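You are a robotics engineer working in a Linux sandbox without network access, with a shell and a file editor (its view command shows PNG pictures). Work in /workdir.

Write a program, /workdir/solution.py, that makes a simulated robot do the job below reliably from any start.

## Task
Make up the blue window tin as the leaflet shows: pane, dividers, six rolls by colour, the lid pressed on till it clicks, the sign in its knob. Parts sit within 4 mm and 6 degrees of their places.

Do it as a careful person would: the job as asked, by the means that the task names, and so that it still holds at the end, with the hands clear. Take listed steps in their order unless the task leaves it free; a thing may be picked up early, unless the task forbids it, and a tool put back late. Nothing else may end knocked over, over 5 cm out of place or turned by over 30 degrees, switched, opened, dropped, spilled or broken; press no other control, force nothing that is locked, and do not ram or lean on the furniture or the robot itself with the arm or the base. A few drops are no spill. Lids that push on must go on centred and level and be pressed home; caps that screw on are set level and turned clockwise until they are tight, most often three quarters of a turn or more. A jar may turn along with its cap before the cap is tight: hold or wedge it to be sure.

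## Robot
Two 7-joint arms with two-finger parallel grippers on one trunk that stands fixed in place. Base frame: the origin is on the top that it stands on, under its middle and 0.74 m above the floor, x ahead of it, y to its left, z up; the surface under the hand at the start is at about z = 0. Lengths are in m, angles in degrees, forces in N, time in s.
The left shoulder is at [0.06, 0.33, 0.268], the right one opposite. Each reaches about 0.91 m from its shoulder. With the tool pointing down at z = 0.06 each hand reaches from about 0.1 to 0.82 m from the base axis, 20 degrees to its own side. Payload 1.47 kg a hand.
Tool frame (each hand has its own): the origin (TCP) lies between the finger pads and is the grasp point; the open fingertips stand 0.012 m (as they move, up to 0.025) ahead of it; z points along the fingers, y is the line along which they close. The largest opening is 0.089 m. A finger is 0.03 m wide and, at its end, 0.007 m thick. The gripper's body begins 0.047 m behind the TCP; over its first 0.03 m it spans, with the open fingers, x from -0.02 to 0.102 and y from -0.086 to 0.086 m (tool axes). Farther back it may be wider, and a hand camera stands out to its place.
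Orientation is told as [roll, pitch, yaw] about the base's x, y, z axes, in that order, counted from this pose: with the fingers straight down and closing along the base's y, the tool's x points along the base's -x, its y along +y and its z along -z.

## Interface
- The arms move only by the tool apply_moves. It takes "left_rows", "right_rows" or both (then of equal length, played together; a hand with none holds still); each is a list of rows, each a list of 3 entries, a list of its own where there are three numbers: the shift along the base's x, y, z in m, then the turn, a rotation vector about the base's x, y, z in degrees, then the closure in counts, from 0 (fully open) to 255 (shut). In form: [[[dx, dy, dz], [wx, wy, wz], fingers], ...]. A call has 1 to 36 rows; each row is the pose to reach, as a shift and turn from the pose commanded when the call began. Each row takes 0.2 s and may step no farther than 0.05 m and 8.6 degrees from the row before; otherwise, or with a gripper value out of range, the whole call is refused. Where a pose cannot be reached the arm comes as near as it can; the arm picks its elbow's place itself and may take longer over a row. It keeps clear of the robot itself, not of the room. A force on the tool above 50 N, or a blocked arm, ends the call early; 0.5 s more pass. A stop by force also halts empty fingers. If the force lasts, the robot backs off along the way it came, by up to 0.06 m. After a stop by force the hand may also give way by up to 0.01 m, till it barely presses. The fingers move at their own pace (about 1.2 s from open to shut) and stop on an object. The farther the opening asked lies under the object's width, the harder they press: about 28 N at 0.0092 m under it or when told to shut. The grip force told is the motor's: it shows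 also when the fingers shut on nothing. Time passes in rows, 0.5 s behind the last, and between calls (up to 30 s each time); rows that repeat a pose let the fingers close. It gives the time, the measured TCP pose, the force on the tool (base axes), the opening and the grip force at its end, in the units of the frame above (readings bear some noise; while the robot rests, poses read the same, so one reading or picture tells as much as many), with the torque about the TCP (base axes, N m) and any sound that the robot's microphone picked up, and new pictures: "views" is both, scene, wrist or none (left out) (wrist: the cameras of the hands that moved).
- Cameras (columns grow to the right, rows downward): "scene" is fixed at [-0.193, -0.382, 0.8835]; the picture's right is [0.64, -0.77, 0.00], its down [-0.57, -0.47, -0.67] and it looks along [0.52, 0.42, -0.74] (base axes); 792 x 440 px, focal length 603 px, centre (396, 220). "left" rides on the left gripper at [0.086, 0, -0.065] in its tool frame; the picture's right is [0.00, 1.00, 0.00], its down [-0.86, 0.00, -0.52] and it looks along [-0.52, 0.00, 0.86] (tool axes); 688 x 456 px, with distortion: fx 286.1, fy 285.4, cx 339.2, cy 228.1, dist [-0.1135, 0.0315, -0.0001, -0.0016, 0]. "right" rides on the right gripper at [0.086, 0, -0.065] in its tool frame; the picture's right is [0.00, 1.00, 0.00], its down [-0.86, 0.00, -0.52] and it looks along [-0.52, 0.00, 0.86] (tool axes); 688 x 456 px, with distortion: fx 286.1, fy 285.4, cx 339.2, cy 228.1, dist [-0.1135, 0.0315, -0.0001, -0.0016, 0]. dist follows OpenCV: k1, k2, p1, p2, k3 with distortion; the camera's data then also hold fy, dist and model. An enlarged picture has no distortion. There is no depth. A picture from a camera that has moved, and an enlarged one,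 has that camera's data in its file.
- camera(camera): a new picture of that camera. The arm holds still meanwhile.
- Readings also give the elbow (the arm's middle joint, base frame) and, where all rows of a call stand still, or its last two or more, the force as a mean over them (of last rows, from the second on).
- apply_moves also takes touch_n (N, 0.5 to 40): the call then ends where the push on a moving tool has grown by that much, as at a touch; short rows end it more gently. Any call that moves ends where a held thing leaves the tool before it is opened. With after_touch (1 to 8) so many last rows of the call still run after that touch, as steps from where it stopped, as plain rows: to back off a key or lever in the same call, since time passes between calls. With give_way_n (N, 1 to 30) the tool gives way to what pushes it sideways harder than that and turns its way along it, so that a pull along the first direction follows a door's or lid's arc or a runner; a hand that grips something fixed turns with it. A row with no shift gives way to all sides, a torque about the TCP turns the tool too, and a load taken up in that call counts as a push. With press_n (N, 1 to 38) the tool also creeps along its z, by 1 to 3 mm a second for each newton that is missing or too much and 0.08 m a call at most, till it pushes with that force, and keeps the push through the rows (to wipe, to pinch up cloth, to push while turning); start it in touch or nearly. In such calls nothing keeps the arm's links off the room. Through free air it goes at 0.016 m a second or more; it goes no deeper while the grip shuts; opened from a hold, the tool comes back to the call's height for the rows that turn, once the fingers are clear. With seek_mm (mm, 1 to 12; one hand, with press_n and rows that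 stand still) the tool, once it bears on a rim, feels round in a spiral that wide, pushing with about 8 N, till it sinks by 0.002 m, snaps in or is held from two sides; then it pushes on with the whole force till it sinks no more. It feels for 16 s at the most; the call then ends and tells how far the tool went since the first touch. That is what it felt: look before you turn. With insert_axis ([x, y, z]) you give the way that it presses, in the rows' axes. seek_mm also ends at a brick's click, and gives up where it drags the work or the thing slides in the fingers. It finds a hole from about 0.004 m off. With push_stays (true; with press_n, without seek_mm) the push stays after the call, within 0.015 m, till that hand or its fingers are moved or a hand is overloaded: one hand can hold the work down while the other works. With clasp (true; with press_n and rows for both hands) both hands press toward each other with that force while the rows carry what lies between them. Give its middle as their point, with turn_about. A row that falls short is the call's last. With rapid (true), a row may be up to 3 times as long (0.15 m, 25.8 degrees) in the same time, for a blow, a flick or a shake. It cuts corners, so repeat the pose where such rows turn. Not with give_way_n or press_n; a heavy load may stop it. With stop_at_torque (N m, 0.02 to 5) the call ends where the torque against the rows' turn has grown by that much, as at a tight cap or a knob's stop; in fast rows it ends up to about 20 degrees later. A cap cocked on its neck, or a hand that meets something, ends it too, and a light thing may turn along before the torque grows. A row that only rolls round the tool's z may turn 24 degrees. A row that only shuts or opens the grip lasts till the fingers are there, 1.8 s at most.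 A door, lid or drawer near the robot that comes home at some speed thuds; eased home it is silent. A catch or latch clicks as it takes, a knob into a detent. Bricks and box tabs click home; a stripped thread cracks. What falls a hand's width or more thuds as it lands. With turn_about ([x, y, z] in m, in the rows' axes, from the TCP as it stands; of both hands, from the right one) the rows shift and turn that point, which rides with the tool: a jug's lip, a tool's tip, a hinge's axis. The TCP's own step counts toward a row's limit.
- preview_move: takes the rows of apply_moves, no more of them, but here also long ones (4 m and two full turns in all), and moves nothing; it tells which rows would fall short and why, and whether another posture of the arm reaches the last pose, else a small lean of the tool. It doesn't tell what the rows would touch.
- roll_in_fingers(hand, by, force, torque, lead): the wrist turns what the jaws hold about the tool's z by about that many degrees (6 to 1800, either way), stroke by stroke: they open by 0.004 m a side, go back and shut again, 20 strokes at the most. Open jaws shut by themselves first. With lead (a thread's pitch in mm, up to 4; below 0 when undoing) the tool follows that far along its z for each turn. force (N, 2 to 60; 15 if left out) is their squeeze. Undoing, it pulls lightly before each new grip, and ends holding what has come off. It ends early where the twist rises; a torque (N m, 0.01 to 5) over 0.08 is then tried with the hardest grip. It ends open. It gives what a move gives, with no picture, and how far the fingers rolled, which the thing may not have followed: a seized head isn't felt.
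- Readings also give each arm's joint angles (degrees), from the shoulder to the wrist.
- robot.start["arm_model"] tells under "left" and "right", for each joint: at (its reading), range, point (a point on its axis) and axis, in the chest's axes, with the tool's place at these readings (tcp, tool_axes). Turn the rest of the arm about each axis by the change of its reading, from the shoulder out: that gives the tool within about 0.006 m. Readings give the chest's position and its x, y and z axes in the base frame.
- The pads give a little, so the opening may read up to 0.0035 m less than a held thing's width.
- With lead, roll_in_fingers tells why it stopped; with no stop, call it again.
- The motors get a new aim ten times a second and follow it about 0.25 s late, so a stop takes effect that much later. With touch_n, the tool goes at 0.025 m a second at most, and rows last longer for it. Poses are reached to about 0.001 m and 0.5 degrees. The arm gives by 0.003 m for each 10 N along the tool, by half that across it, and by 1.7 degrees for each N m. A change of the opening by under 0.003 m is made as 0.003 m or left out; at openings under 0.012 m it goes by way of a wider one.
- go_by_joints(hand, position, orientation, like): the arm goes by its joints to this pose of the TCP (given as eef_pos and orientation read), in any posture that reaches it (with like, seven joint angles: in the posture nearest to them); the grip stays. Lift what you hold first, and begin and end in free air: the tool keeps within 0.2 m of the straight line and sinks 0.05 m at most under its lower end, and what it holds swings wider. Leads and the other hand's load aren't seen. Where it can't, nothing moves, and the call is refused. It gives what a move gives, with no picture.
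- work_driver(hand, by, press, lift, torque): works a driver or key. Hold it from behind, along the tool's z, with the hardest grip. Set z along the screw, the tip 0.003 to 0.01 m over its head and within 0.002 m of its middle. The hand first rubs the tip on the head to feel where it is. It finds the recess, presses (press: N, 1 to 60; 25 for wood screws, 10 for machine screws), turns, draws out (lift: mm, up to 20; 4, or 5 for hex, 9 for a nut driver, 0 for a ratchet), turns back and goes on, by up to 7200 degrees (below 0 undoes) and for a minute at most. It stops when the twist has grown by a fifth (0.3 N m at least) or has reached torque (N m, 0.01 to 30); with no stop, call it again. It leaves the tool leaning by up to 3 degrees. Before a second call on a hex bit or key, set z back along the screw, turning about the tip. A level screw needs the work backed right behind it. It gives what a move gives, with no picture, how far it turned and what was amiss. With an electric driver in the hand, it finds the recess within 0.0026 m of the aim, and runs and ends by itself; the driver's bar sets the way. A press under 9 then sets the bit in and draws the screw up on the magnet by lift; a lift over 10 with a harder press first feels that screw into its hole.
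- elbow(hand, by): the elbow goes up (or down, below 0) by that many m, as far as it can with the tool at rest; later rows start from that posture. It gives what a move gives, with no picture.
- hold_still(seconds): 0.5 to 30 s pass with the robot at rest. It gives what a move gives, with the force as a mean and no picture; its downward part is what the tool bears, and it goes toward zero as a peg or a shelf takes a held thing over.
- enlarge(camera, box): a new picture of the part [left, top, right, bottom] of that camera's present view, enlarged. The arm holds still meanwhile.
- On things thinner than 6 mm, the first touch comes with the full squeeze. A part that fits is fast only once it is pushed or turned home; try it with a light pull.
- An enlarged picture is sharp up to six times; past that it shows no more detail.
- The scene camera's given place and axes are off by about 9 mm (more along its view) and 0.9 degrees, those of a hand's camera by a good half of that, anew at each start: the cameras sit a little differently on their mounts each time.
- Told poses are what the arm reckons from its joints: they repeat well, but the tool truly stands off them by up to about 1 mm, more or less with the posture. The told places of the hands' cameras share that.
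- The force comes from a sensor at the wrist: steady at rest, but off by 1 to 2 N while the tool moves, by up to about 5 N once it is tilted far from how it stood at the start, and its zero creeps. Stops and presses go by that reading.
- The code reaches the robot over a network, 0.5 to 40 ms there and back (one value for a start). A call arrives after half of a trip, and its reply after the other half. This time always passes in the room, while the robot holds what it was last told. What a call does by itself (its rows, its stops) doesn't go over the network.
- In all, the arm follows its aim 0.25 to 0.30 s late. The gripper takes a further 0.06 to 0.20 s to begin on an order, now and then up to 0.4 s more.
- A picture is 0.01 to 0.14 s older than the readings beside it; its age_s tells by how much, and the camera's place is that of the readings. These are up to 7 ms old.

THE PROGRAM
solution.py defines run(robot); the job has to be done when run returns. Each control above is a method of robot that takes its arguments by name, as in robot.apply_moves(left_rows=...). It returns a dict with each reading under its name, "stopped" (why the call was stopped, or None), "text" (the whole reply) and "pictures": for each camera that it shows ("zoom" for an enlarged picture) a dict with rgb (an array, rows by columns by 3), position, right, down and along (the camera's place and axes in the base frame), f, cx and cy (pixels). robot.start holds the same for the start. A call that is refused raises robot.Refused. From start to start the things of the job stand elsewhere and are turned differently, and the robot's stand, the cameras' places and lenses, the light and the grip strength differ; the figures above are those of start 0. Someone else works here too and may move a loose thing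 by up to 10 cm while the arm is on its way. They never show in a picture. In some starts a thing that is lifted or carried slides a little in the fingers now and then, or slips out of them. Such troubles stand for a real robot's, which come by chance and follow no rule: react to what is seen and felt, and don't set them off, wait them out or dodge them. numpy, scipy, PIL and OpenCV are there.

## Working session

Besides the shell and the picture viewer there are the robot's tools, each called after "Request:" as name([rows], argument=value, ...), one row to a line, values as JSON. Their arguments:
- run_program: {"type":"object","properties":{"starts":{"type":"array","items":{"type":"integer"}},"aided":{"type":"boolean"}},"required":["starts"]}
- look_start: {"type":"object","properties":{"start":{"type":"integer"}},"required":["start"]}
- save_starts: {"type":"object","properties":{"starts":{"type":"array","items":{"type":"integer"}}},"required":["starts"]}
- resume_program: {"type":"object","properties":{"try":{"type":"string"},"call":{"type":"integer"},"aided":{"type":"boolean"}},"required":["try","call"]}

Start 0 reads:
clock: 0.0
left_eef_pos: [0.4018, 0.23, 0.3335]
left_orientation: [0.0, 0.0, 0.0]
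left_wrist_force: [0.0, 0.0, 0.0]
left_torque: [0.0, 0.0, 0.0]
left_width: 0.0888
left_gripper_force: 0.1
left_joint angles: [69.9, -33.7, -39.6, 121.9, -20.8, 85.6, -143.1]
left_elbow: [0.0469, 0.4621, 0.534]
right_eef_pos: [0.3689, -0.1308, 0.3246]
right_orientation: [0.0, 0.0, 0.0]
right_wrist_force: [0.0, 0.0, 0.0]
right_torque: [0.0, 0.0, 0.0]
right_width: 0.0888
right_gripper_force: 0.0
right_joint angles: [55.8, -23.1, -18.6, 122.3, -7.3, 79.7, -140.2]
right_elbow: [0.0351, -0.3959, 0.5569]
chest position: [-0.0, -0.0002, 0.268]
chest axes: [[1.0, -0.0002, 0.0], [0.0002, 1.0, 0.0], [0.0, 0.0, 1.0]]
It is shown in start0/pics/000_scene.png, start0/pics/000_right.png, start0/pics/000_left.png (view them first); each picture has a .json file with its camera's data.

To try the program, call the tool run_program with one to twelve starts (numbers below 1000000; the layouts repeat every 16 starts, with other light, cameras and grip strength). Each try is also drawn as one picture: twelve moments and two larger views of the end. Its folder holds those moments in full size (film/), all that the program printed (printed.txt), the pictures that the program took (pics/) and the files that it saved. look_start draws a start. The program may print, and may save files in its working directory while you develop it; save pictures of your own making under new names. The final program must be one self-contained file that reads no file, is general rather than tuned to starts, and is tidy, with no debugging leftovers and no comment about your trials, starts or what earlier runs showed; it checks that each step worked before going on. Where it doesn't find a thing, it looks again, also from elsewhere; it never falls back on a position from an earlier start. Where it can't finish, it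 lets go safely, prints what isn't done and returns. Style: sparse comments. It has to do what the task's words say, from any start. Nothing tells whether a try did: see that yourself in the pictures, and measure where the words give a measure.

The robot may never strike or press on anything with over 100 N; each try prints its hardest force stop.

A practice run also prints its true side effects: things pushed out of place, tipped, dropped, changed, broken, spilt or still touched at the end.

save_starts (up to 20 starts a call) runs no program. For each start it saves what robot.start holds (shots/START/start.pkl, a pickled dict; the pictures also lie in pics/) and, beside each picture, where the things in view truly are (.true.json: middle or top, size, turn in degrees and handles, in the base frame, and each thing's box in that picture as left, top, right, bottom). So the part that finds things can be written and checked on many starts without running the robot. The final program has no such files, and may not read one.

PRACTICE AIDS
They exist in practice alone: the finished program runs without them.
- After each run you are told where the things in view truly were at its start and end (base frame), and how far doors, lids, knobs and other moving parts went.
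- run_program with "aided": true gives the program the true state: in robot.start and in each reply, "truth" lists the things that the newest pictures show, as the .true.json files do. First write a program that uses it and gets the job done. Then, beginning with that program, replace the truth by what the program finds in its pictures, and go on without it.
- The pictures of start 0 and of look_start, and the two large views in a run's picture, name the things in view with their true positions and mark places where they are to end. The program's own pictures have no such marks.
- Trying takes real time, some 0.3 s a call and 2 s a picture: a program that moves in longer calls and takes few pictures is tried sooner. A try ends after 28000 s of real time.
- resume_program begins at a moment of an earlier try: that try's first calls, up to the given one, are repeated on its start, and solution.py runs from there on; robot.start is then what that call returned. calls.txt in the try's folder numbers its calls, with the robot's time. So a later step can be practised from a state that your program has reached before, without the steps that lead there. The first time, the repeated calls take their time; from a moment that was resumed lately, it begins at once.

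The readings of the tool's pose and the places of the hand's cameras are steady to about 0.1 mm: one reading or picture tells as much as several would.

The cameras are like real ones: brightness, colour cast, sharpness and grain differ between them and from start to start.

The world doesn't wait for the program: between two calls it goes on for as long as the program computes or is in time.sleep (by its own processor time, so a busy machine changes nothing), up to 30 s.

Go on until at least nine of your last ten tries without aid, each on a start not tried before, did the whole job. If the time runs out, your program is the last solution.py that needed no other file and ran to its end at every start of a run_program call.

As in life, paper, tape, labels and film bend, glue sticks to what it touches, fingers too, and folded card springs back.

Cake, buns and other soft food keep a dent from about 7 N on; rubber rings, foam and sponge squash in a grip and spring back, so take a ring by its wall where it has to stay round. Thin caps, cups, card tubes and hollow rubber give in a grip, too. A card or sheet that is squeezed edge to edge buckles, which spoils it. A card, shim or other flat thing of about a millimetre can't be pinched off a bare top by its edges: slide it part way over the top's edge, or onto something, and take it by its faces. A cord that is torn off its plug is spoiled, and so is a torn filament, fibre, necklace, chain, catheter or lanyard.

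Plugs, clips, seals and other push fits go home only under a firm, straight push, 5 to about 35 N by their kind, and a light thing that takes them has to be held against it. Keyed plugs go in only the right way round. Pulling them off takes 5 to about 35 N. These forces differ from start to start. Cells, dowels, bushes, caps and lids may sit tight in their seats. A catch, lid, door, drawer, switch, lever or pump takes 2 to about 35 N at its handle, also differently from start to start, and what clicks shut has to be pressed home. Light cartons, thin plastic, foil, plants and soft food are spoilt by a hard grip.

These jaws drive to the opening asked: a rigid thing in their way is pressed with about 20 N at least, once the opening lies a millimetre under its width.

```bash
cd /workdir; ls -laR . | head -50; cat start0/pics/*.json; nproc; free -g
```

```text
.:
total 16
drwxr-xr-x  4 agent agent 4096 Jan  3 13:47 .
drwxr-xr-x 22 root  root  4096 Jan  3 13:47 ..
drwxr-xr-x  2 agent agent 4096 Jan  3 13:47 pics
drwxr-xr-x  3 agent agent 4096 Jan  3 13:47 start0

./pics:
total 8
drwxr-xr-x 2 agent agent 4096 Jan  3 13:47 .
drwxr-xr-x 4 agent agent 4096 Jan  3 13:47 ..

./start0:
total 12
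drwxr-xr-x 3 agent agent 4096 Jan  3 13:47 .
drwxr-xr-x 4 agent agent 4096 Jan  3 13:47 ..
drwxr-xr-x 2 agent agent 4096 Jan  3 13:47 pics

./start0/pics:
total 1488
drwxr-xr-x 2 agent agent   4096 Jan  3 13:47 .
drwxr-xr-x 3 agent agent   4096 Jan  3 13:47 ..
-rw-r--r-- 1 agent agent    273 Jan  1  1970 000_left.json
-rw-r--r-- 1 agent agent 500394 Jan  1  1970 000_left.png
-rw-r--r-- 1 agent agent    276 Jan  1  1970 000_right.json
-rw-r--r-- 1 agent agent 479400 Jan  1  1970 000_right.png
-rw-r--r-- 1 agent agent    197 Jan  1  1970 000_scene.json
-rw-r--r-- 1 agent agent 514804 Jan  1  1970 000_scene.png
{"position": [0.3142, 0.2284, 0.3986], "right": [0.0002, 1.0, 0.0017], "down": [0.8554, -0.0011, 0.518], "along": [0.518, 0.0013, -0.8554], "f": 286.1, "cx": 339.2, "cy": 228.1, "fy": 285.4, "dist": [-0.1135, 0.0315, -0.0001, -0.0016, 0], "model": "radial", "age_s": 0.112}{"position": [0.2826, -0.1319, 0.3912], "right": [-0.0003, 1.0, 0.0022], "down": [0.8556, -0.0008, 0.5176], "along": [0.5176, 0.002, -0.8556], "f": 286.1, "cx": 339.2, "cy": 228.1, "fy": 285.4, "dist": [-0.1135, 0.0315, -0.0001, -0.0016, 0], "model": "radial", "age_s": 0.124}{"position": [-0.193, -0.382, 0.8835], "right": [0.6359, -0.7718, 0.0], "down": [-0.5742, -0.4731, -0.6681], "along": [0.5156, 0.4249, -0.744], "f": 603.0, "cx": 396.0, "cy": 220.0, "age_s": 0.115}2
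               total        used        free      shared  buff/cache   available
Mem:               3           0           3           0           0           3
Swap:              0           0           0
```

View /workdir/start0/pics/000_scene.png

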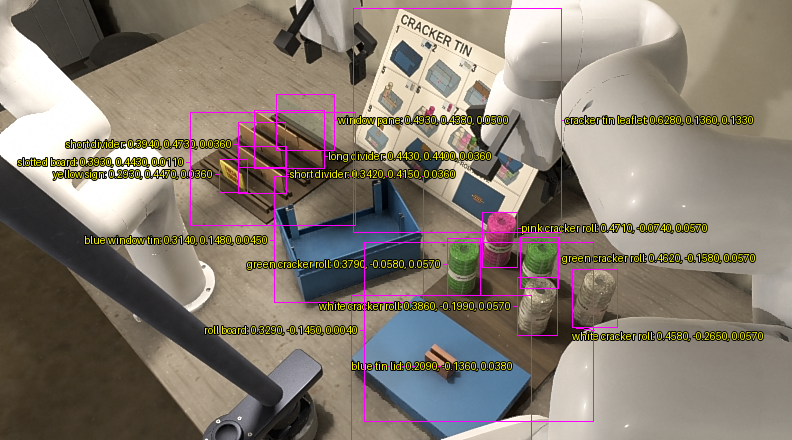

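View /workdir/start0/pics/000_right.png

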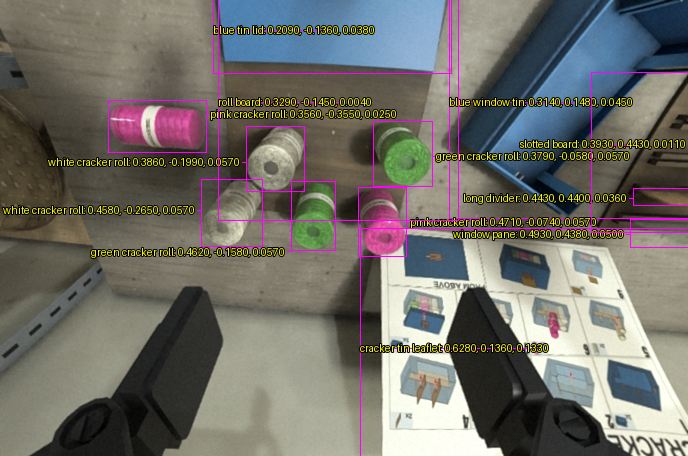

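View /workdir/start0/pics/000_left.png

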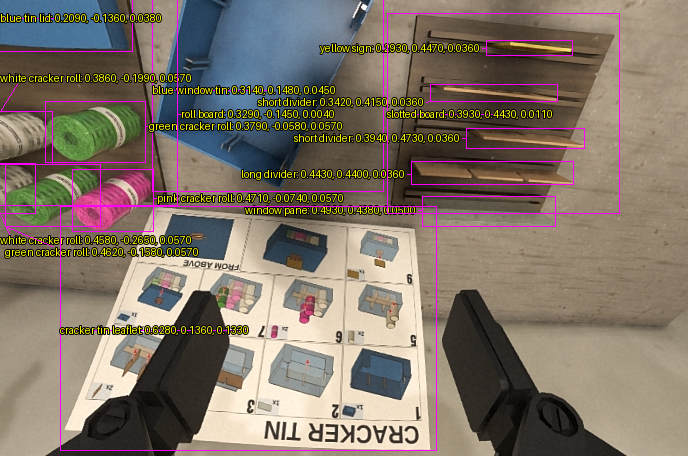

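Request:
save_starts(starts=[0,1,2,3,4,5,6,7,8,9,10,11,12,13,14,15])

```text
shots/0: start.pkl, pics/000_scene.true.json, pics/000_right.true.json, pics/000_left.true.json
shots/1: start.pkl, pics/000_scene.true.json, pics/000_right.true.json, pics/000_left.true.json
shots/2: start.pkl, pics/000_scene.true.json, pics/000_right.true.json, pics/000_left.true.json
shots/3: start.pkl, pics/000_scene.true.json, pics/000_right.true.json, pics/000_left.true.json
shots/4: start.pkl, pics/000_scene.true.json, pics/000_right.true.json, pics/000_left.true.json
shots/5: start.pkl, pics/000_scene.true.json, pics/000_right.true.json, pics/000_left.true.json
shots/6: start.pkl, pics/000_scene.true.json, pics/000_right.true.json, pics/000_left.true.json
shots/7: start.pkl, pics/000_scene.true.json, pics/000_right.true.json, pics/000_left.true.json
shots/8: start.pkl, pics/000_scene.true.json, pics/000_right.true.json, pics/000_left.true.json
shots/9: start.pkl, pics/000_scene.true.json, pics/000_right.true.json, pics/000_left.true.json
shots/10: start.pkl, pics/000_scene.true.json, pics/000_right.true.json, pics/000_left.true.json
shots/11: start.pkl, pics/000_scene.true.json, pics/000_right.true.json, pics/000_left.true.json
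shots/12: start.pkl, pics/000_scene.true.json, pics/000_right.true.json, pics/000_left.true.json
shots/13: start.pkl, pics/000_scene.true.json, pics/000_right.true.json, pics/000_left.true.json
shots/14: start.pkl, pics/000_scene.true.json, pics/000_right.true.json, pics/000_left.true.json
shots/15: start.pkl, pics/000_scene.true.json, pics/000_right.true.json, pics/000_left.true.json
```

```bash
cd /workdir; ls -R shots | head -40; cat shots/0/pics/*.true.json; python3 -c "
import pickle
d=pickle.load(open('shots/0/start.pkl','rb'))
for k,v in d.items():
    if k!='pictures': print(k,':',v)
"; python3 -V; pip list 2>/dev/null
```

```text
shots:
0
1
10
11
12
13
14
15
2
3
4
5
6
7
8
9

shots/0:
pics
start.pkl

shots/0/pics:
000_left.json
000_left.png
000_left.true.json
000_right.json
000_right.png
000_right.true.json
000_scene.json
000_scene.png
000_scene.true.json

shots/1:
pics
start.pkl

shots/1/pics:
000_left.json
000_left.png
{"time_s": 0.0, "things": [{"name": "blue window tin", "centre": [0.314, 0.148, 0.045], "size": [0.229, 0.156, 0.09], "yaw": 152.0, "tilt": 0, "foot_top_z": [0.0, 0.09], "box": [152, -10, 383, 191]}, {"name": "window pane", "centre": [0.493, 0.438, 0.05], "size": [0.17, 0.003, 0.084], "yaw": -92.0, "tilt": 0, "foot_top_z": [0.008, 0.092], "box": [422, 196, 555, 226]}, {"name": "long divider", "centre": [0.443, 0.44, 0.036], "size": [0.214, 0.003, 0.056], "yaw": -92.0, "tilt": 0, "foot_top_z": [0.008, 0.064], "box": [411, 161, 573, 184]}, {"name": "short divider", "centre": [0.342, 0.415, 0.036], "size": [0.136, 0.003, 0.056], "yaw": -92.0, "tilt": 0, "foot_top_z": [0.008, 0.064], "box": [430, 84, 557, 101]}, {"name": "short divider", "centre": [0.394, 0.473, 0.036], "size": [0.136, 0.003, 0.056], "yaw": -92.0, "tilt": 0, "foot_top_z": [0.008, 0.064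], "box": [466, 128, 584, 148]}, {"name": "yellow sign", "centre": [0.293, 0.447, 0.036], "size": [0.07, 0.003, 0.055], "yaw": -92.0, "tilt": 0, "foot_top_z": [0.008, 0.063], "box": [486, 40, 572, 55]}, {"name": "white cracker roll", "centre": [0.386, -0.199, 0.057], "size": [0.05, 0.05, 0.098], "yaw": 97.0, "tilt": 0, "foot_top_z": [0.008, 0.106], "box": [-17, 111, 52, 164]}, {"name": "white cracker roll", "centre": [0.458, -0.265, 0.057], "size": [0.05, 0.05, 0.098], "yaw": 120.0, "tilt": 0, "foot_top_z": [0.008, 0.106], "box": [-16, 163, 35, 213]}, {"name": "pink cracker roll", "centre": [0.356, -0.355, 0.025], "size": [0.05, 0.05, 0.098], "yaw": 174.0, "tilt": 90, "foot_top_z": [-0.01, 0.059]}, {"name": "pink cracker roll", "centre": [0.471, -0.074, 0.057], "size": [0.05, 0.05, 0.098], "yaw": -126.0, "tilt": 0, "foot_top_z": [0.008, 0.106], "box": [72, 169, 153, 231]}, {"name": "green cracker roll", "centre": [0.379, -0.058, 0.057], "size": [0.05, 0.05, 0.098], "yaw": 79.0, "tilt": 0, "foot_top_z": [0.008, 0.106], "box": [45, 101, 145, 162]}, {"name": "green cracker roll", "centre": [0.462, -0.158, 0.057], "size": [0.05, 0.05, 0.098], "yaw": -86.0, "tilt": 0, "foot_top_z": [0.008, 0.106], "box": [5, 164, 100, 226]}, {"name": "blue tin lid", "centre": [0.209, -0.136, 0.038], "size": [0.23, 0.16, 0.059], "yaw": 88.0, "tilt": 0, "foot_top_z": [0.008, 0.067], "box": [-26, -10, 132, 51]}, {"name": "roll board", "centre": [0.329, -0.145, 0.004], "size": [0.25, 0.33, 0.008], "yaw": -96.0, "tilt": 0, "foot_top_z": [0.0, 0.008], "box": [-26, -10, 177, 205]}, {"name": "cracker tin leaflet", "centre": [0.628, 0.136, 0.133], "size": [0.42, 0.193, 0.265], "yaw": -96.0, "tilt": 0, "foot_top_z": [0.0, 0.265], "box": [60, 206, 436, 450]}, {"name": "slotted board", "centre": [0.393,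 0.443, 0.011], "size": [0.25, 0.25, 0.022], "yaw": -92.0, "tilt": 0, "foot_top_z": [0.0, 0.022], "box": [387, 13, 619, 213]}]}{"time_s": 0.0, "things": [{"name": "blue window tin", "centre": [0.314, 0.148, 0.045], "size": [0.229, 0.156, 0.09], "yaw": 152.0, "tilt": 0, "foot_top_z": [0.0, 0.09], "box": [449, -8, 698, 218]}, {"name": "window pane", "centre": [0.493, 0.438, 0.05], "size": [0.17, 0.003, 0.084], "yaw": -92.0, "tilt": 0, "foot_top_z": [0.008, 0.092], "box": [630, 219, 689, 247]}, {"name": "long divider", "centre": [0.443, 0.44, 0.036], "size": [0.214, 0.003, 0.056], "yaw": -92.0, "tilt": 0, "foot_top_z": [0.008, 0.064], "box": [633, 188, 689, 205]}, {"name": "short divider", "centre": [0.342, 0.415, 0.036], "size": [0.136, 0.003, 0.056], "yaw": -92.0, "tilt": 0, "foot_top_z": [0.008, 0.064]}, {"name": "short divider", "centre": [0.394, 0.473, 0.036], "size": [0.136, 0.003, 0.056], "yaw": -92.0, "tilt": 0, "foot_top_z": [0.008, 0.064]}, {"name": "yellow sign", "centre": [0.293, 0.447, 0.036], "size": [0.07, 0.003, 0.055], "yaw": -92.0, "tilt": 0, "foot_top_z": [0.008, 0.063]}, {"name": "white cracker roll", "centre": [0.386, -0.199, 0.057], "size": [0.05, 0.05, 0.098], "yaw": 97.0, "tilt": 0, "foot_top_z": [0.008, 0.106], "box": [246, 126, 304, 191]}, {"name": "white cracker roll", "centre": [0.458, -0.265, 0.057], "size": [0.05, 0.05, 0.098], "yaw": 120.0, "tilt": 0, "foot_top_z": [0.008, 0.106], "box": [201, 179, 262, 246]}, {"name": "pink cracker roll", "centre": [0.356, -0.355, 0.025], "size": [0.05, 0.05, 0.098], "yaw": 174.0, "tilt": 90, "foot_top_z": [-0.01, 0.059], "box": [108, 100, 206, 152]}, {"name": "pink cracker roll", "centre": [0.471, -0.074, 0.057], "size": [0.05, 0.05, 0.098], "yaw": -126.0, "tilt": 0, "foot_top_z": [0.008, 0.106], "box": [358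, 187, 406, 256]}, {"name": "green cracker roll", "centre": [0.379, -0.058, 0.057], "size": [0.05, 0.05, 0.098], "yaw": 79.0, "tilt": 0, "foot_top_z": [0.008, 0.106], "box": [373, 121, 432, 186]}, {"name": "green cracker roll", "centre": [0.462, -0.158, 0.057], "size": [0.05, 0.05, 0.098], "yaw": -86.0, "tilt": 0, "foot_top_z": [0.008, 0.106], "box": [291, 181, 335, 250]}, {"name": "blue tin lid", "centre": [0.209, -0.136, 0.038], "size": [0.23, 0.16, 0.059], "yaw": 88.0, "tilt": 0, "foot_top_z": [0.008, 0.067], "box": [213, -8, 451, 73]}, {"name": "roll board", "centre": [0.329, -0.145, 0.004], "size": [0.25, 0.33, 0.008], "yaw": -96.0, "tilt": 0, "foot_top_z": [0.0, 0.008], "box": [218, -8, 458, 220]}, {"name": "cracker tin leaflet", "centre": [0.628, 0.136, 0.133], "size": [0.42, 0.193, 0.265], "yaw": -96.0, "tilt": 0, "foot_top_z": [0.0, 0.265], "box": [360, 228, 698, 467]}, {"name": "slotted board", "centre": [0.393, 0.443, 0.011], "size": [0.25, 0.25, 0.022], "yaw": -92.0, "tilt": 0, "foot_top_z": [0.0, 0.022], "box": [591, 72, 691, 232]}]}{"time_s": 0.0, "things": [{"name": "blue window tin", "centre": [0.314, 0.148, 0.045], "size": [0.229, 0.156, 0.09], "yaw": 152.0, "tilt": 0, "foot_top_z": [0.0, 0.09], "box": [274, 176, 423, 302]}, {"name": "window pane", "centre": [0.493, 0.438, 0.05], "size": [0.17, 0.003, 0.084], "yaw": -92.0, "tilt": 0, "foot_top_z": [0.008, 0.092], "box": [276, 94, 334, 150]}, {"name": "long divider", "centre": [0.443, 0.44, 0.036], "size": [0.214, 0.003, 0.056], "yaw": -92.0, "tilt": 0, "foot_top_z": [0.008, 0.064], "box": [254, 110, 324, 168]}, {"name": "short divider", "centre": [0.342, 0.415, 0.036], "size": [0.136, 0.003, 0.056], "yaw": -92.0, "tilt": 0, "foot_top_z": [0.008, 0.064], "box": [238, 146, 286, 193]}, {"name": "short divider",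 "centre": [0.394, 0.473, 0.036], "size": [0.136, 0.003, 0.056], "yaw": -92.0, "tilt": 0, "foot_top_z": [0.008, 0.064], "box": [238, 122, 285, 167]}, {"name": "yellow sign", "centre": [0.293, 0.447, 0.036], "size": [0.07, 0.003, 0.055], "yaw": -92.0, "tilt": 0, "foot_top_z": [0.008, 0.063], "box": [219, 159, 247, 192]}, {"name": "white cracker roll", "centre": [0.386, -0.199, 0.057], "size": [0.05, 0.05, 0.098], "yaw": 97.0, "tilt": 0, "foot_top_z": [0.008, 0.106], "box": [517, 277, 557, 335]}, {"name": "white cracker roll", "centre": [0.458, -0.265, 0.057], "size": [0.05, 0.05, 0.098], "yaw": 120.0, "tilt": 0, "foot_top_z": [0.008, 0.106], "box": [572, 269, 617, 327]}, {"name": "pink cracker roll", "centre": [0.356, -0.355, 0.025], "size": [0.05, 0.05, 0.098], "yaw": 174.0, "tilt": 90, "foot_top_z": [-0.01, 0.059]}, {"name": "pink cracker roll", "centre": [0.471, -0.074, 0.057], "size": [0.05, 0.05, 0.098], "yaw": -126.0, "tilt": 0, "foot_top_z": [0.008, 0.106], "box": [482, 212, 517, 267]}, {"name": "green cracker roll", "centre": [0.379, -0.058, 0.057], "size": [0.05, 0.05, 0.098], "yaw": 79.0, "tilt": 0, "foot_top_z": [0.008, 0.106], "box": [447, 238, 480, 295]}, {"name": "green cracker roll", "centre": [0.462, -0.158, 0.057], "size": [0.05, 0.05, 0.098], "yaw": -86.0, "tilt": 0, "foot_top_z": [0.008, 0.106], "box": [520, 237, 558, 288]}, {"name": "blue tin lid", "centre": [0.209, -0.136, 0.038], "size": [0.23, 0.16, 0.059], "yaw": 88.0, "tilt": 0, "foot_top_z": [0.008, 0.067], "box": [351, 295, 531, 440]}, {"name": "roll board", "centre": [0.329, -0.145, 0.004], "size": [0.25, 0.33, 0.008], "yaw": -96.0, "tilt": 0, "foot_top_z": [0.0, 0.008], "box": [364, 242, 593, 421]}, {"name": "cracker tin leaflet", "centre": [0.628, 0.136, 0.133], "size": [0.42, 0.193, 0.265],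 "yaw": -96.0, "tilt": 0, "foot_top_z": [0.0, 0.265], "box": [353, 8, 561, 232]}, {"name": "slotted board", "centre": [0.393, 0.443, 0.011], "size": [0.25, 0.25, 0.022], "yaw": -92.0, "tilt": 0, "foot_top_z": [0.0, 0.022], "box": [190, 112, 355, 225]}]}stopped : None
text : clock: 0.0
left_eef_pos: [0.4018, 0.23, 0.3335]
left_orientation: [0.0, 0.0, 0.0]
left_wrist_force: [0.0, 0.0, 0.0]
left_torque: [0.0, 0.0, 0.0]
left_width: 0.0888
left_gripper_force: 0.1
left_joint angles: [69.9, -33.7, -39.6, 121.9, -20.8, 85.6, -143.1]
left_elbow: [0.0469, 0.4621, 0.534]
right_eef_pos: [0.3689, -0.1308, 0.3246]
right_orientation: [0.0, 0.0, 0.0]
right_wrist_force: [0.0, 0.0, 0.0]
right_torque: [0.0, 0.0, 0.0]
right_width: 0.0888
right_gripper_force: 0.0
right_joint angles: [55.8, -23.1, -18.6, 122.3, -7.3, 79.7, -140.2]
right_elbow: [0.0351, -0.3959, 0.5569]
chest position: [-0.0, -0.0002, 0.268]
chest axes: [[1.0, -0.0002, 0.0], [0.0002, 1.0, 0.0], [0.0, 0.0, 1.0]]
clock : 0.0
left_eef_pos : [0.4018, 0.23, 0.3335]
left_orientation : [0.0, 0.0, 0.0]
left_wrist_force : [0.0, 0.0, 0.0]
left_torque : [0.0, 0.0, 0.0]
left_width : 0.0888
left_gripper_force : 0.1
left_joint angles : [69.9, -33.7, -39.6, 121.9, -20.8, 85.6, -143.1]
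left_elbow : [0.0469, 0.4621, 0.534]
right_eef_pos : [0.3689, -0.1308, 0.3246]
right_orientation : [0.0, 0.0, 0.0]
right_wrist_force : [0.0, 0.0, 0.0]
right_torque : [0.0, 0.0, 0.0]
right_width : 0.0888
right_gripper_force : 0.0
right_joint angles : [55.8, -23.1, -18.6, 122.3, -7.3, 79.7, -140.2]
right_elbow : [0.0351, -0.3959, 0.5569]
chest position : [-0.0, -0.0002, 0.268]
chest axes : [[1.0, -0.0002, 0.0], [0.0002, 1.0, 0.0], [0.0, 0.0, 1.0]]
arm_model : {'left': {'at': [69.85, -33.65, -39.62, 121.85, -20.75, 85.56, -143.06], 'range': [[-175.0, 175.0], [-116.0, 118.0], [-175.0, 175.0], [-3.0, 181.0], [-175.0, 175.0], [-95.0, 178.0], [-175.0, 175.0]], 'point': [[0.06, 0.33, 0.0], [0.06, 0.33, 0.0], [0.0041, 0.4824, 0.2439], [0.0471, 0.4624, 0.2663], [0.341, 0.2757, 0.3123], [0.341, 0.2757, 0.3123], [0.4018, 0.23, 0.2154]], 'axis': [[0.0, 0.0, -1.0], [0.9388, 0.3444, 0.0], [0.1909, -0.5202, -0.8324], [0.5403, 0.7637, -0.3534], [-0.7969, 0.5993, 0.0767], [0.601, 0.7992, -0.0001], [-0.0006, 0.0005, 1.0]], 'slides': [False, False, False, False, False, False, False], 'tcp': [0.4019, 0.2299, 0.0656], 'tool_axes': [[-1.0, 0.0, -0.0006], [0.0, 1.0, -0.0005], [0.0006, -0.0005, -1.0]]}, 'right': {'at': [55.76, -23.05, -18.63, 122.34, -7.32, 79.71, -140.18], 'range': [[-175.0, 175.0], [-116.0, 118.0], [-175.0, 175.0], [-3.0, 181.0], [-175.0, 175.0], [-95.0, 178.0], [-175.0, 175.0]], 'point': [[0.06, -0.33, 0.0], [0.06, -0.33, 0.0], [-0.0046, -0.4248, 0.2696], [0.0351, -0.3964, 0.2891], [0.3107, -0.1793, 0.3035], [0.3107, -0.1793, 0.3035], [0.3691, -0.1307, 0.2065]], 'axis': [[0.0, 0.0, 1.0], [-0.8267, 0.5627, 0.0], [-0.2203, -0.3237, 0.9202], [-0.6179, 0.7762, 0.1251], [0.7555, 0.6302, -0.1788], [-0.6406, 0.7679, -0.0002], [0.0, -0.0003, -1.0]], 'slides': [False, False, False, False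, False, False, False], 'tcp': [0.3691, -0.1307, 0.0567], 'tool_axes': [[-1.0, -0.0002, 0.0], [-0.0002, 1.0, -0.0003], [0.0, -0.0003, -1.0]]}}
Python 3.13.15
```

```bash
cd /workdir; python3 -c "
import json,glob
for s in range(16):
    print('--- start',s)
    seen={}
    for c in ['scene','left','right']:
        for t in json.load(open(f'shots/{s}/pics/000_{c}.true.json'))['things']:
            seen[(t['name'],tuple(t['centre']))]=t
    for t in seen.values(): print('  %-22s'%t['name'],t['centre'],t['size'],t['yaw'],t['tilt'])
"; python3 -c "
import numpy, scipy, cv2, PIL; print(numpy.__version__, scipy.__version__, cv2.__version__, PIL.__version__)
try:
    import matplotlib; print('mpl')
except Exception as e: print(e)"
```

```text
--- start 0
  blue window tin        [0.314, 0.148, 0.045] [0.229, 0.156, 0.09] 152.0 0
  window pane            [0.493, 0.438, 0.05] [0.17, 0.003, 0.084] -92.0 0
  long divider           [0.443, 0.44, 0.036] [0.214, 0.003, 0.056] -92.0 0
  short divider          [0.342, 0.415, 0.036] [0.136, 0.003, 0.056] -92.0 0
  short divider          [0.394, 0.473, 0.036] [0.136, 0.003, 0.056] -92.0 0
  yellow sign            [0.293, 0.447, 0.036] [0.07, 0.003, 0.055] -92.0 0
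  white cracker roll     [0.386, -0.199, 0.057] [0.05, 0.05, 0.098] 97.0 0
  white cracker roll     [0.458, -0.265, 0.057] [0.05, 0.05, 0.098] 120.0 0
  pink cracker roll      [0.356, -0.355, 0.025] [0.05, 0.05, 0.098] 174.0 90
  pink cracker roll      [0.471, -0.074, 0.057] [0.05, 0.05, 0.098] -126.0 0
  green cracker roll     [0.379, -0.058, 0.057] [0.05, 0.05, 0.098] 79.0 0
  green cracker roll     [0.462, -0.158, 0.057] [0.05, 0.05, 0.098] -86.0 0
  blue tin lid           [0.209, -0.136, 0.038] [0.23, 0.16, 0.059] 88.0 0
  roll board             [0.329, -0.145, 0.004] [0.25, 0.33, 0.008] -96.0 0
  cracker tin leaflet    [0.628, 0.136, 0.133] [0.42, 0.193, 0.265] -96.0 0
  slotted board          [0.393, 0.443, 0.011] [0.25, 0.25, 0.022] -92.0 0
--- start 1
  blue window tin        [0.264, 0.015, 0.045] [0.229, 0.156, 0.09] 14.0 0
  window pane            [0.479, 0.307, 0.05] [0.17, 0.003, 0.084] -84.0 0
  long divider           [0.429, 0.302, 0.036] [0.214, 0.003, 0.056] -84.0 0
  short divider          [0.333, 0.261, 0.036] [0.136, 0.003, 0.056] -84.0 0
  short divider          [0.376, 0.326, 0.036] [0.136, 0.003, 0.056] -84.0 0
  yellow sign            [0.28, 0.286, 0.036] [0.07, 0.003, 0.055] -84.0 0
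  white cracker roll     [0.422, -0.288, 0.057] [0.05, 0.05, 0.098] -80.0 0
  white cracker roll     [0.528, -0.405, 0.057] [0.05, 0.05, 0.098] -15.0 0
  pink cracker roll      [0.441, -0.407, 0.057] [0.05, 0.05, 0.098] 144.0 0
  pink cracker roll      [0.504, -0.203, 0.057] [0.05, 0.05, 0.098] -120.0 0
  green cracker roll     [0.422, -0.203, 0.057] [0.05, 0.05, 0.098] -120.0 0
  green cracker roll     [0.504, -0.288, 0.057] [0.05, 0.05, 0.098] -80.0 0
  blue tin lid           [0.29, -0.288, 0.038] [0.23, 0.16, 0.059] -90.0 0
  roll board             [0.37, -0.288, 0.004] [0.25, 0.33, 0.008] -90.0 0
  cracker tin leaflet    [0.637, 0.026, 0.133] [0.42, 0.193, 0.265] -89.0 0
--- start 2
  blue window tin        [0.214, 0.095, 0.045] [0.229, 0.156, 0.09] 8.0 0
  window pane            [0.422, 0.351, 0.05] [0.17, 0.003, 0.084] -92.0 0
  long divider           [0.372, 0.354, 0.036] [0.214, 0.003, 0.056] -92.0 0
  short divider          [0.271, 0.328, 0.036] [0.136, 0.003, 0.056] -92.0 0
  short divider          [0.323, 0.386, 0.036] [0.136, 0.003, 0.056] -92.0 0
  yellow sign            [0.222, 0.36, 0.036] [0.07, 0.003, 0.055] -92.0 0
  white cracker roll     [0.398, -0.251, 0.057] [0.05, 0.05, 0.098] -78.0 0
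  white cracker roll     [0.484, -0.332, 0.057] [0.05, 0.05, 0.098] -38.0 0
  pink cracker roll      [0.402, -0.336, 0.057] [0.05, 0.05, 0.098] -38.0 0
  pink cracker roll      [0.477, -0.162, 0.057] [0.05, 0.05, 0.098] -118.0 0
  green cracker roll     [0.395, -0.166, 0.057] [0.05, 0.05, 0.098] -118.0 0
  green cracker roll     [0.48, -0.247, 0.057] [0.05, 0.05, 0.098] -78.0 0
  blue tin lid           [0.238, -0.22, 0.037] [0.23, 0.16, 0.059] 90.0 3
  cracker tin leaflet    [0.61, 0.082, 0.133] [0.42, 0.193, 0.265] -86.0 0
  roll board             [0.346, -0.253, 0.004] [0.25, 0.33, 0.008] -88.0 0
  slotted board          [0.322, 0.356, 0.011] [0.25, 0.25, 0.022] -92.0 0
--- start 3
  blue window tin        [0.225, 0.0, 0.045] [0.229, 0.156, 0.09] -155.0 0
  window pane            [0.433, 0.293, 0.05] [0.17, 0.003, 0.084] -85.0 0
  long divider           [0.384, 0.288, 0.036] [0.214, 0.003, 0.056] -85.0 0
  short divider          [0.287, 0.249, 0.036] [0.136, 0.003, 0.056] -85.0 0
  short divider          [0.331, 0.313, 0.036] [0.136, 0.003, 0.056] -85.0 0
  yellow sign            [0.234, 0.274, 0.036] [0.07, 0.003, 0.055] -85.0 0
  white cracker roll     [0.41, -0.309, 0.057] [0.05, 0.05, 0.098] -65.0 0
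  white cracker roll     [0.512, -0.37, 0.057] [0.05, 0.05, 0.098] -25.0 0
  pink cracker roll      [0.432, -0.391, 0.057] [0.05, 0.05, 0.098] -25.0 0
  pink cracker roll      [0.496, -0.099, 0.049] [0.05, 0.05, 0.098] 6.0 0
  green cracker roll     [0.388, -0.227, 0.057] [0.05, 0.05, 0.098] -105.0 0
  green cracker roll     [0.489, -0.287, 0.057] [0.05, 0.05, 0.098] -65.0 0
  blue tin lid           [0.283, -0.343, 0.038] [0.23, 0.16, 0.059] -75.0 0
  roll board             [0.36, -0.322, 0.004] [0.25, 0.33, 0.008] -75.0 0
  cracker tin leaflet    [0.612, 0.076, 0.133] [0.42, 0.193, 0.265] -83.0 0
--- start 4
  blue window tin        [0.212, -0.036, 0.045] [0.229, 0.156, 0.09] -12.0 0
  window pane            [0.399, 0.305, 0.05] [0.17, 0.003, 0.084] -88.0 0
  long divider           [0.349, 0.303, 0.036] [0.214, 0.003, 0.056] -88.0 0
  short divider          [0.251, 0.269, 0.036] [0.136, 0.003, 0.056] -88.0 0
  short divider          [0.298, 0.331, 0.036] [0.136, 0.003, 0.056] -88.0 0
  yellow sign            [0.199, 0.296, 0.036] [0.07, 0.003, 0.055] -88.0 0
  white cracker roll     [0.402, -0.305, 0.057] [0.05, 0.05, 0.098] -71.0 0
  white cracker roll     [0.53, -0.477, 0.025] [0.05, 0.05, 0.098] 10.0 90
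  pink cracker roll      [0.415, -0.389, 0.057] [0.05, 0.05, 0.098] -31.0 0
  pink cracker roll      [0.47, -0.209, 0.057] [0.05, 0.05, 0.098] -111.0 0
  green cracker roll     [0.389, -0.221, 0.057] [0.05, 0.05, 0.098] -111.0 0
  green cracker roll     [0.495, -0.293, 0.057] [0.05, 0.05, 0.098] -44.0 0
  blue tin lid           [0.271, -0.325, 0.038] [0.23, 0.16, 0.059] -81.0 0
  cracker tin leaflet    [0.585, 0.019, 0.133] [0.42, 0.193, 0.265] -84.0 0
  roll board             [0.35, -0.313, 0.004] [0.25, 0.33, 0.008] -81.0 0
  slotted board          [0.299, 0.301, 0.011] [0.25, 0.25, 0.022] -88.0 0
--- start 5
  blue window tin        [0.234, 0.071, 0.045] [0.229, 0.156, 0.09] 102.0 0
  window pane            [0.451, 0.394, 0.05] [0.17, 0.003, 0.084] -86.0 0
  long divider           [0.401, 0.391, 0.036] [0.214, 0.003, 0.056] -86.0 0
  short divider          [0.303, 0.354, 0.036] [0.136, 0.003, 0.056] -86.0 0
  short divider          [0.349, 0.417, 0.036] [0.136, 0.003, 0.056] -86.0 0
  yellow sign            [0.251, 0.381, 0.036] [0.07, 0.003, 0.055] -86.0 0
  white cracker roll     [0.45, -0.246, 0.057] [0.05, 0.05, 0.098] -79.0 0
  white cracker roll     [0.554, -0.322, 0.057] [0.05, 0.05, 0.098] 81.0 0
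  pink cracker roll      [0.452, -0.331, 0.057] [0.05, 0.05, 0.098] -39.0 0
  pink cracker roll      [0.498, -0.03, 0.049] [0.05, 0.05, 0.098] -10.0 0
  green cracker roll     [0.448, -0.161, 0.057] [0.05, 0.05, 0.098] -119.0 0
  green cracker roll     [0.532, -0.244, 0.057] [0.05, 0.05, 0.098] -79.0 0
  blue tin lid           [0.318, -0.249, 0.038] [0.23, 0.16, 0.059] -89.0 0
  roll board             [0.398, -0.247, 0.004] [0.25, 0.33, 0.008] -89.0 0
  cracker tin leaflet    [0.633, 0.119, 0.133] [0.42, 0.193, 0.265] -87.0 0
  slotted board          [0.351, 0.388, 0.011] [0.25, 0.25, 0.022] -86.0 0
--- start 6
  blue window tin        [0.221, 0.012, 0.045] [0.229, 0.156, 0.09] -73.0 0
  window pane            [0.402, 0.314, 0.05] [0.17, 0.003, 0.084] -81.0 0
  long divider           [0.353, 0.306, 0.036] [0.214, 0.003, 0.056] -81.0 0
  short divider          [0.259, 0.26, 0.036] [0.136, 0.003, 0.056] -81.0 0
  short divider          [0.299, 0.327, 0.036] [0.136, 0.003, 0.056] -81.0 0
  yellow sign            [0.205, 0.282, 0.036] [0.07, 0.003, 0.055] -81.0 0
  white cracker roll     [0.384, -0.284, 0.057] [0.05, 0.05, 0.098] -73.0 0
  white cracker roll     [0.475, -0.358, 0.057] [0.05, 0.05, 0.098] -33.0 0
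  pink cracker roll      [0.394, -0.368, 0.057] [0.05, 0.05, 0.098] -33.0 0
  pink cracker roll      [0.455, -0.19, 0.057] [0.05, 0.05, 0.098] -113.0 0
  green cracker roll     [0.374, -0.199, 0.057] [0.05, 0.05, 0.098] -113.0 0
  green cracker roll     [0.465, -0.274, 0.057] [0.05, 0.05, 0.098] -73.0 0
  blue tin lid           [0.248, -0.308, 0.038] [0.23, 0.16, 0.059] 94.0 0
  roll board             [0.332, -0.29, 0.004] [0.25, 0.33, 0.008] -83.0 0
  cracker tin leaflet    [0.579, 0.051, 0.133] [0.42, 0.193, 0.265] -85.0 0
  slotted board          [0.304, 0.298, 0.011] [0.25, 0.25, 0.022] -81.0 0
--- start 7
  blue window tin        [0.28, 0.164, 0.045] [0.229, 0.156, 0.09] 166.0 0
  window pane            [0.462, 0.511, 0.05] [0.17, 0.003, 0.084] -79.0 0
  long divider           [0.413, 0.502, 0.036] [0.214, 0.003, 0.056] -79.0 0
  short divider          [0.321, 0.453, 0.036] [0.136, 0.003, 0.056] -79.0 0
  short divider          [0.358, 0.522, 0.036] [0.136, 0.003, 0.056] -79.0 0
  yellow sign            [0.266, 0.474, 0.036] [0.07, 0.003, 0.055] -79.0 0
  white cracker roll     [0.386, -0.108, 0.057] [0.05, 0.05, 0.098] -82.0 0
  white cracker roll     [0.464, -0.196, 0.057] [0.05, 0.05, 0.098] -42.0 0
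  pink cracker roll      [0.39, -0.315, 0.025] [0.05, 0.05, 0.098] -174.0 90
  pink cracker roll      [0.471, -0.027, 0.057] [0.05, 0.05, 0.098] -122.0 0
  green cracker roll     [0.39, -0.023, 0.057] [0.05, 0.05, 0.098] -122.0 0
  green cracker roll     [0.468, -0.111, 0.057] [0.05, 0.05, 0.098] -82.0 0
  blue tin lid           [0.213, -0.113, 0.038] [0.23, 0.16, 0.059] -113.0 0
  roll board             [0.334, -0.106, 0.004] [0.25, 0.33, 0.008] -92.0 0
  cracker tin leaflet    [0.617, 0.192, 0.133] [0.42, 0.193, 0.265] -92.0 0
  slotted board          [0.364, 0.492, 0.011] [0.25, 0.25, 0.022] -79.0 0
--- start 8
  blue window tin        [0.24, -0.13, 0.045] [0.229, 0.156, 0.09] 12.0 0
  window pane            [0.485, 0.169, 0.05] [0.17, 0.003, 0.084] -89.0 0
  long divider           [0.435, 0.168, 0.036] [0.214, 0.003, 0.056] -89.0 0
  short divider          [0.336, 0.137, 0.036] [0.136, 0.003, 0.056] -89.0 0
  short divider          [0.385, 0.198, 0.036] [0.136, 0.003, 0.056] -89.0 0
  yellow sign            [0.285, 0.167, 0.036] [0.07, 0.003, 0.055] -89.0 0
  white cracker roll     [0.432, -0.372, 0.057] [0.05, 0.05, 0.098] -79.0 0
  white cracker roll     [0.607, -0.449, 0.025] [0.05, 0.05, 0.098] -91.0 90
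  pink cracker roll      [0.433, -0.457, 0.057] [0.05, 0.05, 0.098] -39.0 0
  pink cracker roll      [0.512, -0.285, 0.057] [0.05, 0.05, 0.098] -119.0 0
  green cracker roll     [0.43, -0.287, 0.057] [0.05, 0.05, 0.098] -119.0 0
  green cracker roll     [0.514, -0.37, 0.057] [0.05, 0.05, 0.098] -79.0 0
  blue tin lid           [0.3, -0.374, 0.038] [0.23, 0.16, 0.059] -89.0 0
  cracker tin leaflet    [0.648, -0.041, 0.133] [0.42, 0.193, 0.265] -88.0 0
  roll board             [0.38, -0.373, 0.004] [0.25, 0.33, 0.008] -89.0 0
  slotted board          [0.385, 0.168, 0.011] [0.25, 0.25, 0.022] -89.0 0
--- start 9
  blue window tin        [0.217, -0.15, 0.045] [0.229, 0.156, 0.09] 115.0 0
  window pane            [0.45, 0.173, 0.05] [0.17, 0.003, 0.084] -88.0 0
  long divider           [0.4, 0.171, 0.036] [0.214, 0.003, 0.056] -88.0 0
  short divider          [0.301, 0.138, 0.036] [0.136, 0.003, 0.056] -88.0 0
  short divider          [0.349, 0.2, 0.036] [0.136, 0.003, 0.056] -88.0 0
  yellow sign            [0.25, 0.166, 0.036] [0.07, 0.003, 0.055] -88.0 0
  white cracker roll     [0.405, -0.44, 0.057] [0.05, 0.05, 0.098] -76.0 0
  white cracker roll     [0.492, -0.52, 0.057] [0.05, 0.05, 0.098] -36.0 0
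  pink cracker roll      [0.41, -0.525, 0.057] [0.05, 0.05, 0.098] -36.0 0
  pink cracker roll      [0.484, -0.249, 0.049] [0.05, 0.05, 0.098] -30.0 0
  green cracker roll     [0.399, -0.356, 0.057] [0.05, 0.05, 0.098] -116.0 0
  green cracker roll     [0.486, -0.435, 0.057] [0.05, 0.05, 0.098] -76.0 0
  blue tin lid           [0.238, -0.485, 0.037] [0.23, 0.16, 0.059] -90.0 3
  roll board             [0.353, -0.444, 0.004] [0.25, 0.33, 0.008] -86.0 0
  cracker tin leaflet    [0.624, -0.091, 0.133] [0.42, 0.193, 0.265] -88.0 0
  slotted board          [0.35, 0.17, 0.011] [0.25, 0.25, 0.022] -88.0 0
--- start 10
  blue window tin        [0.264, 0.186, 0.045] [0.229, 0.156, 0.09] 109.0 0
  window pane            [0.486, 0.448, 0.05] [0.17, 0.003, 0.084] -98.0 0
  long divider           [0.437, 0.455, 0.036] [0.214, 0.003, 0.056] -98.0 0
  short divider          [0.333, 0.438, 0.036] [0.136, 0.003, 0.056] -98.0 0
  short divider          [0.391, 0.491, 0.036] [0.136, 0.003, 0.056] -98.0 0
  yellow sign            [0.288, 0.475, 0.036] [0.07, 0.003, 0.055] -98.0 0
  white cracker roll     [0.388, -0.157, 0.057] [0.05, 0.05, 0.098] -84.0 0
  white cracker roll     [0.57, -0.303, 0.025] [0.05, 0.05, 0.098] -98.0 90
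  pink cracker roll      [0.379, -0.281, 0.057] [0.05, 0.05, 0.098] 9.0 0
  pink cracker roll      [0.476, -0.078, 0.057] [0.05, 0.05, 0.098] -124.0 0
  green cracker roll     [0.382, -0.056, 0.057] [0.05, 0.05, 0.098] -134.0 0
  green cracker roll     [0.561, -0.251, 0.025] [0.05, 0.05, 0.098] -98.0 90
  blue tin lid           [0.21, -0.143, 0.038] [0.23, 0.16, 0.059] 71.0 0
  cracker tin leaflet    [0.627, 0.192, 0.133] [0.42, 0.193, 0.265] -94.0 0
  roll board             [0.337, -0.153, 0.004] [0.25, 0.33, 0.008] -94.0 0
  slotted board          [0.387, 0.462, 0.011] [0.25, 0.25, 0.022] -98.0 0
--- start 11
  blue window tin        [0.225, 0.076, 0.045] [0.229, 0.156, 0.09] 165.0 0
  window pane            [0.387, 0.421, 0.05] [0.17, 0.003, 0.084] -79.0 0
  long divider           [0.338, 0.411, 0.036] [0.214, 0.003, 0.056] -79.0 0
  short divider          [0.245, 0.362, 0.036] [0.136, 0.003, 0.056] -79.0 0
  short divider          [0.283, 0.431, 0.036] [0.136, 0.003, 0.056] -79.0 0
  yellow sign            [0.191, 0.382, 0.036] [0.07, 0.003, 0.055] -79.0 0
  white cracker roll     [0.394, -0.194, 0.057] [0.05, 0.05, 0.098] -75.0 0
  white cracker roll     [0.513, -0.371, 0.025] [0.05, 0.05, 0.098] 8.0 90
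  pink cracker roll      [0.402, -0.279, 0.057] [0.05, 0.05, 0.098] -35.0 0
  pink cracker roll      [0.468, -0.102, 0.057] [0.05, 0.05, 0.098] -115.0 0
  green cracker roll     [0.386, -0.11, 0.057] [0.05, 0.05, 0.098] -115.0 0
  green cracker roll     [0.476, -0.187, 0.057] [0.05, 0.05, 0.098] -75.0 0
  blue tin lid           [0.263, -0.206, 0.038] [0.23, 0.16, 0.059] -85.0 0
  roll board             [0.342, -0.199, 0.004] [0.25, 0.33, 0.008] -85.0 0
  cracker tin leaflet    [0.583, 0.134, 0.133] [0.42, 0.193, 0.265] -85.0 0
  slotted board          [0.289, 0.401, 0.011] [0.25, 0.25, 0.022] -79.0 0
--- start 12
  blue window tin        [0.273, 0.016, 0.045] [0.229, 0.156, 0.09] 166.0 0
  window pane            [0.413, 0.335, 0.05] [0.17, 0.003, 0.084] -86.0 0
  long divider           [0.363, 0.332, 0.036] [0.214, 0.003, 0.056] -86.0 0
  short divider          [0.265, 0.296, 0.036] [0.136, 0.003, 0.056] -86.0 0
  short divider          [0.311, 0.359, 0.036] [0.136, 0.003, 0.056] -86.0 0
  yellow sign            [0.213, 0.322, 0.036] [0.07, 0.003, 0.055] -86.0 0
  white cracker roll     [0.403, -0.309, 0.057] [0.05, 0.05, 0.098] -168.0 0
  white cracker roll     [0.524, -0.447, 0.025] [0.05, 0.05, 0.098] 2.0 90
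  pink cracker roll      [0.431, -0.476, 0.025] [0.05, 0.05, 0.098] -2.0 90
  pink cracker roll      [0.491, -0.141, 0.057] [0.05, 0.05, 0.098] 100.0 0
  green cracker roll     [0.413, -0.198, 0.057] [0.05, 0.05, 0.098] -137.0 0
  green cracker roll     [0.522, -0.221, 0.057] [0.05, 0.05, 0.098] 59.0 0
  blue tin lid           [0.239, -0.245, 0.036] [0.23, 0.16, 0.059] 104.0 3
  roll board             [0.37, -0.266, 0.004] [0.25, 0.33, 0.008] -84.0 0
  cracker tin leaflet    [0.605, 0.071, 0.133] [0.42, 0.193, 0.265] -84.0 0
  slotted board          [0.313, 0.329, 0.011] [0.25, 0.25, 0.022] -86.0 0
--- start 13
  blue window tin        [0.336, 0.185, 0.045] [0.229, 0.156, 0.09] 28.0 0
  window pane            [0.518, 0.472, 0.05] [0.17, 0.003, 0.084] -87.0 0
  long divider           [0.468, 0.469, 0.036] [0.214, 0.003, 0.056] -87.0 0
  short divider          [0.37, 0.434, 0.036] [0.136, 0.003, 0.056] -87.0 0
  short divider          [0.417, 0.497, 0.036] [0.136, 0.003, 0.056] -87.0 0
  yellow sign            [0.318, 0.462, 0.036] [0.07, 0.003, 0.055] -87.0 0
  white cracker roll     [0.394, -0.13, 0.057] [0.05, 0.05, 0.098] -88.0 0
  white cracker roll     [0.46, -0.339, 0.025] [0.05, 0.05, 0.098] -12.0 90
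  pink cracker roll      [0.383, -0.214, 0.057] [0.05, 0.05, 0.098] -48.0 0
  pink cracker roll      [0.487, -0.056, 0.057] [0.05, 0.05, 0.098] -128.0 0
  green cracker roll     [0.406, -0.046, 0.057] [0.05, 0.05, 0.098] -128.0 0
  green cracker roll     [0.491, -0.148, 0.057] [0.05, 0.05, 0.098] -72.0 0
  blue tin lid           [0.244, -0.149, 0.037] [0.23, 0.16, 0.059] -95.0 3
  roll board             [0.343, -0.123, 0.004] [0.25, 0.33, 0.008] -98.0 0
  cracker tin leaflet    [0.65, 0.145, 0.133] [0.42, 0.193, 0.265] -96.0 0
  slotted board          [0.418, 0.467, 0.011] [0.25, 0.25, 0.022] -87.0 0
--- start 14
  blue window tin        [0.25, 0.144, 0.045] [0.229, 0.156, 0.09] -175.0 0
  window pane            [0.452, 0.444, 0.05] [0.17, 0.003, 0.084] -94.0 0
  long divider           [0.402, 0.447, 0.036] [0.214, 0.003, 0.056] -94.0 0
  short divider          [0.3, 0.424, 0.036] [0.136, 0.003, 0.056] -94.0 0
  short divider          [0.354, 0.48, 0.036] [0.136, 0.003, 0.056] -94.0 0
  yellow sign            [0.252, 0.457, 0.036] [0.07, 0.003, 0.055] -94.0 0
  white cracker roll     [0.394, -0.136, 0.057] [0.05, 0.05, 0.098] -79.0 0
  white cracker roll     [0.477, -0.22, 0.057] [0.05, 0.05, 0.098] -39.0 0
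  pink cracker roll      [0.395, -0.221, 0.057] [0.05, 0.05, 0.098] -39.0 0
  pink cracker roll      [0.475, -0.05, 0.057] [0.05, 0.05, 0.098] -119.0 0
  green cracker roll     [0.393, -0.051, 0.057] [0.05, 0.05, 0.098] -119.0 0
  green cracker roll     [0.476, -0.135, 0.057] [0.05, 0.05, 0.098] -79.0 0
  blue tin lid           [0.216, -0.148, 0.038] [0.23, 0.16, 0.059] 173.0 0
  roll board             [0.342, -0.137, 0.004] [0.25, 0.33, 0.008] -89.0 0
  cracker tin leaflet    [0.612, 0.185, 0.133] [0.42, 0.193, 0.265] -90.0 0
  slotted board          [0.352, 0.451, 0.011] [0.25, 0.25, 0.022] -94.0 0
--- start 15
  blue window tin        [0.269, 0.061, 0.045] [0.229, 0.156, 0.09] -170.0 0
  window pane            [0.494, 0.342, 0.05] [0.17, 0.003, 0.084] -82.0 0
  long divider           [0.445, 0.334, 0.036] [0.214, 0.003, 0.056] -82.0 0
  short divider          [0.35, 0.29, 0.036] [0.136, 0.003, 0.056] -82.0 0
  short divider          [0.391, 0.357, 0.036] [0.136, 0.003, 0.056] -82.0 0
  yellow sign            [0.296, 0.312, 0.036] [0.07, 0.003, 0.055] -82.0 0
  white cracker roll     [0.433, -0.271, 0.057] [0.05, 0.05, 0.098] -80.0 0
  white cracker roll     [0.544, -0.379, 0.057] [0.05, 0.05, 0.098] -52.0 0
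  pink cracker roll      [0.433, -0.356, 0.057] [0.05, 0.05, 0.098] -40.0 0
  pink cracker roll      [0.509, -0.07, 0.025] [0.05, 0.05, 0.098] 1.0 90
  green cracker roll     [0.438, -0.199, 0.057] [0.05, 0.05, 0.098] -175.0 0
  green cracker roll     [0.515, -0.27, 0.057] [0.05, 0.05, 0.098] -80.0 0
  blue tin lid           [0.301, -0.271, 0.038] [0.23, 0.16, 0.059] -90.0 0
  roll board             [0.381, -0.271, 0.004] [0.25, 0.33, 0.008] -90.0 0
  cracker tin leaflet    [0.65, 0.04, 0.133] [0.42, 0.193, 0.265] -90.0 0
  slotted board          [0.395, 0.327, 0.011] [0.25, 0.25, 0.022] -82.0 0
2.3.5 1.16.1 4.12.0 12.3.0
No module named 'matplotlib'
```

```bash
cd /workdir; mkdir -p v; python3 -c "
from PIL import Image
for k in range(4):
    W=Image.new('RGB',(792*2,440*2))
    for i in range(4):
        W.paste(Image.open(f'shots/{k*4+i}/pics/000_scene.png'),((i%2)*792,(i//2)*440))
    W.save(f'v/scenes{k}.png')
"
```

```text
(no output)
```

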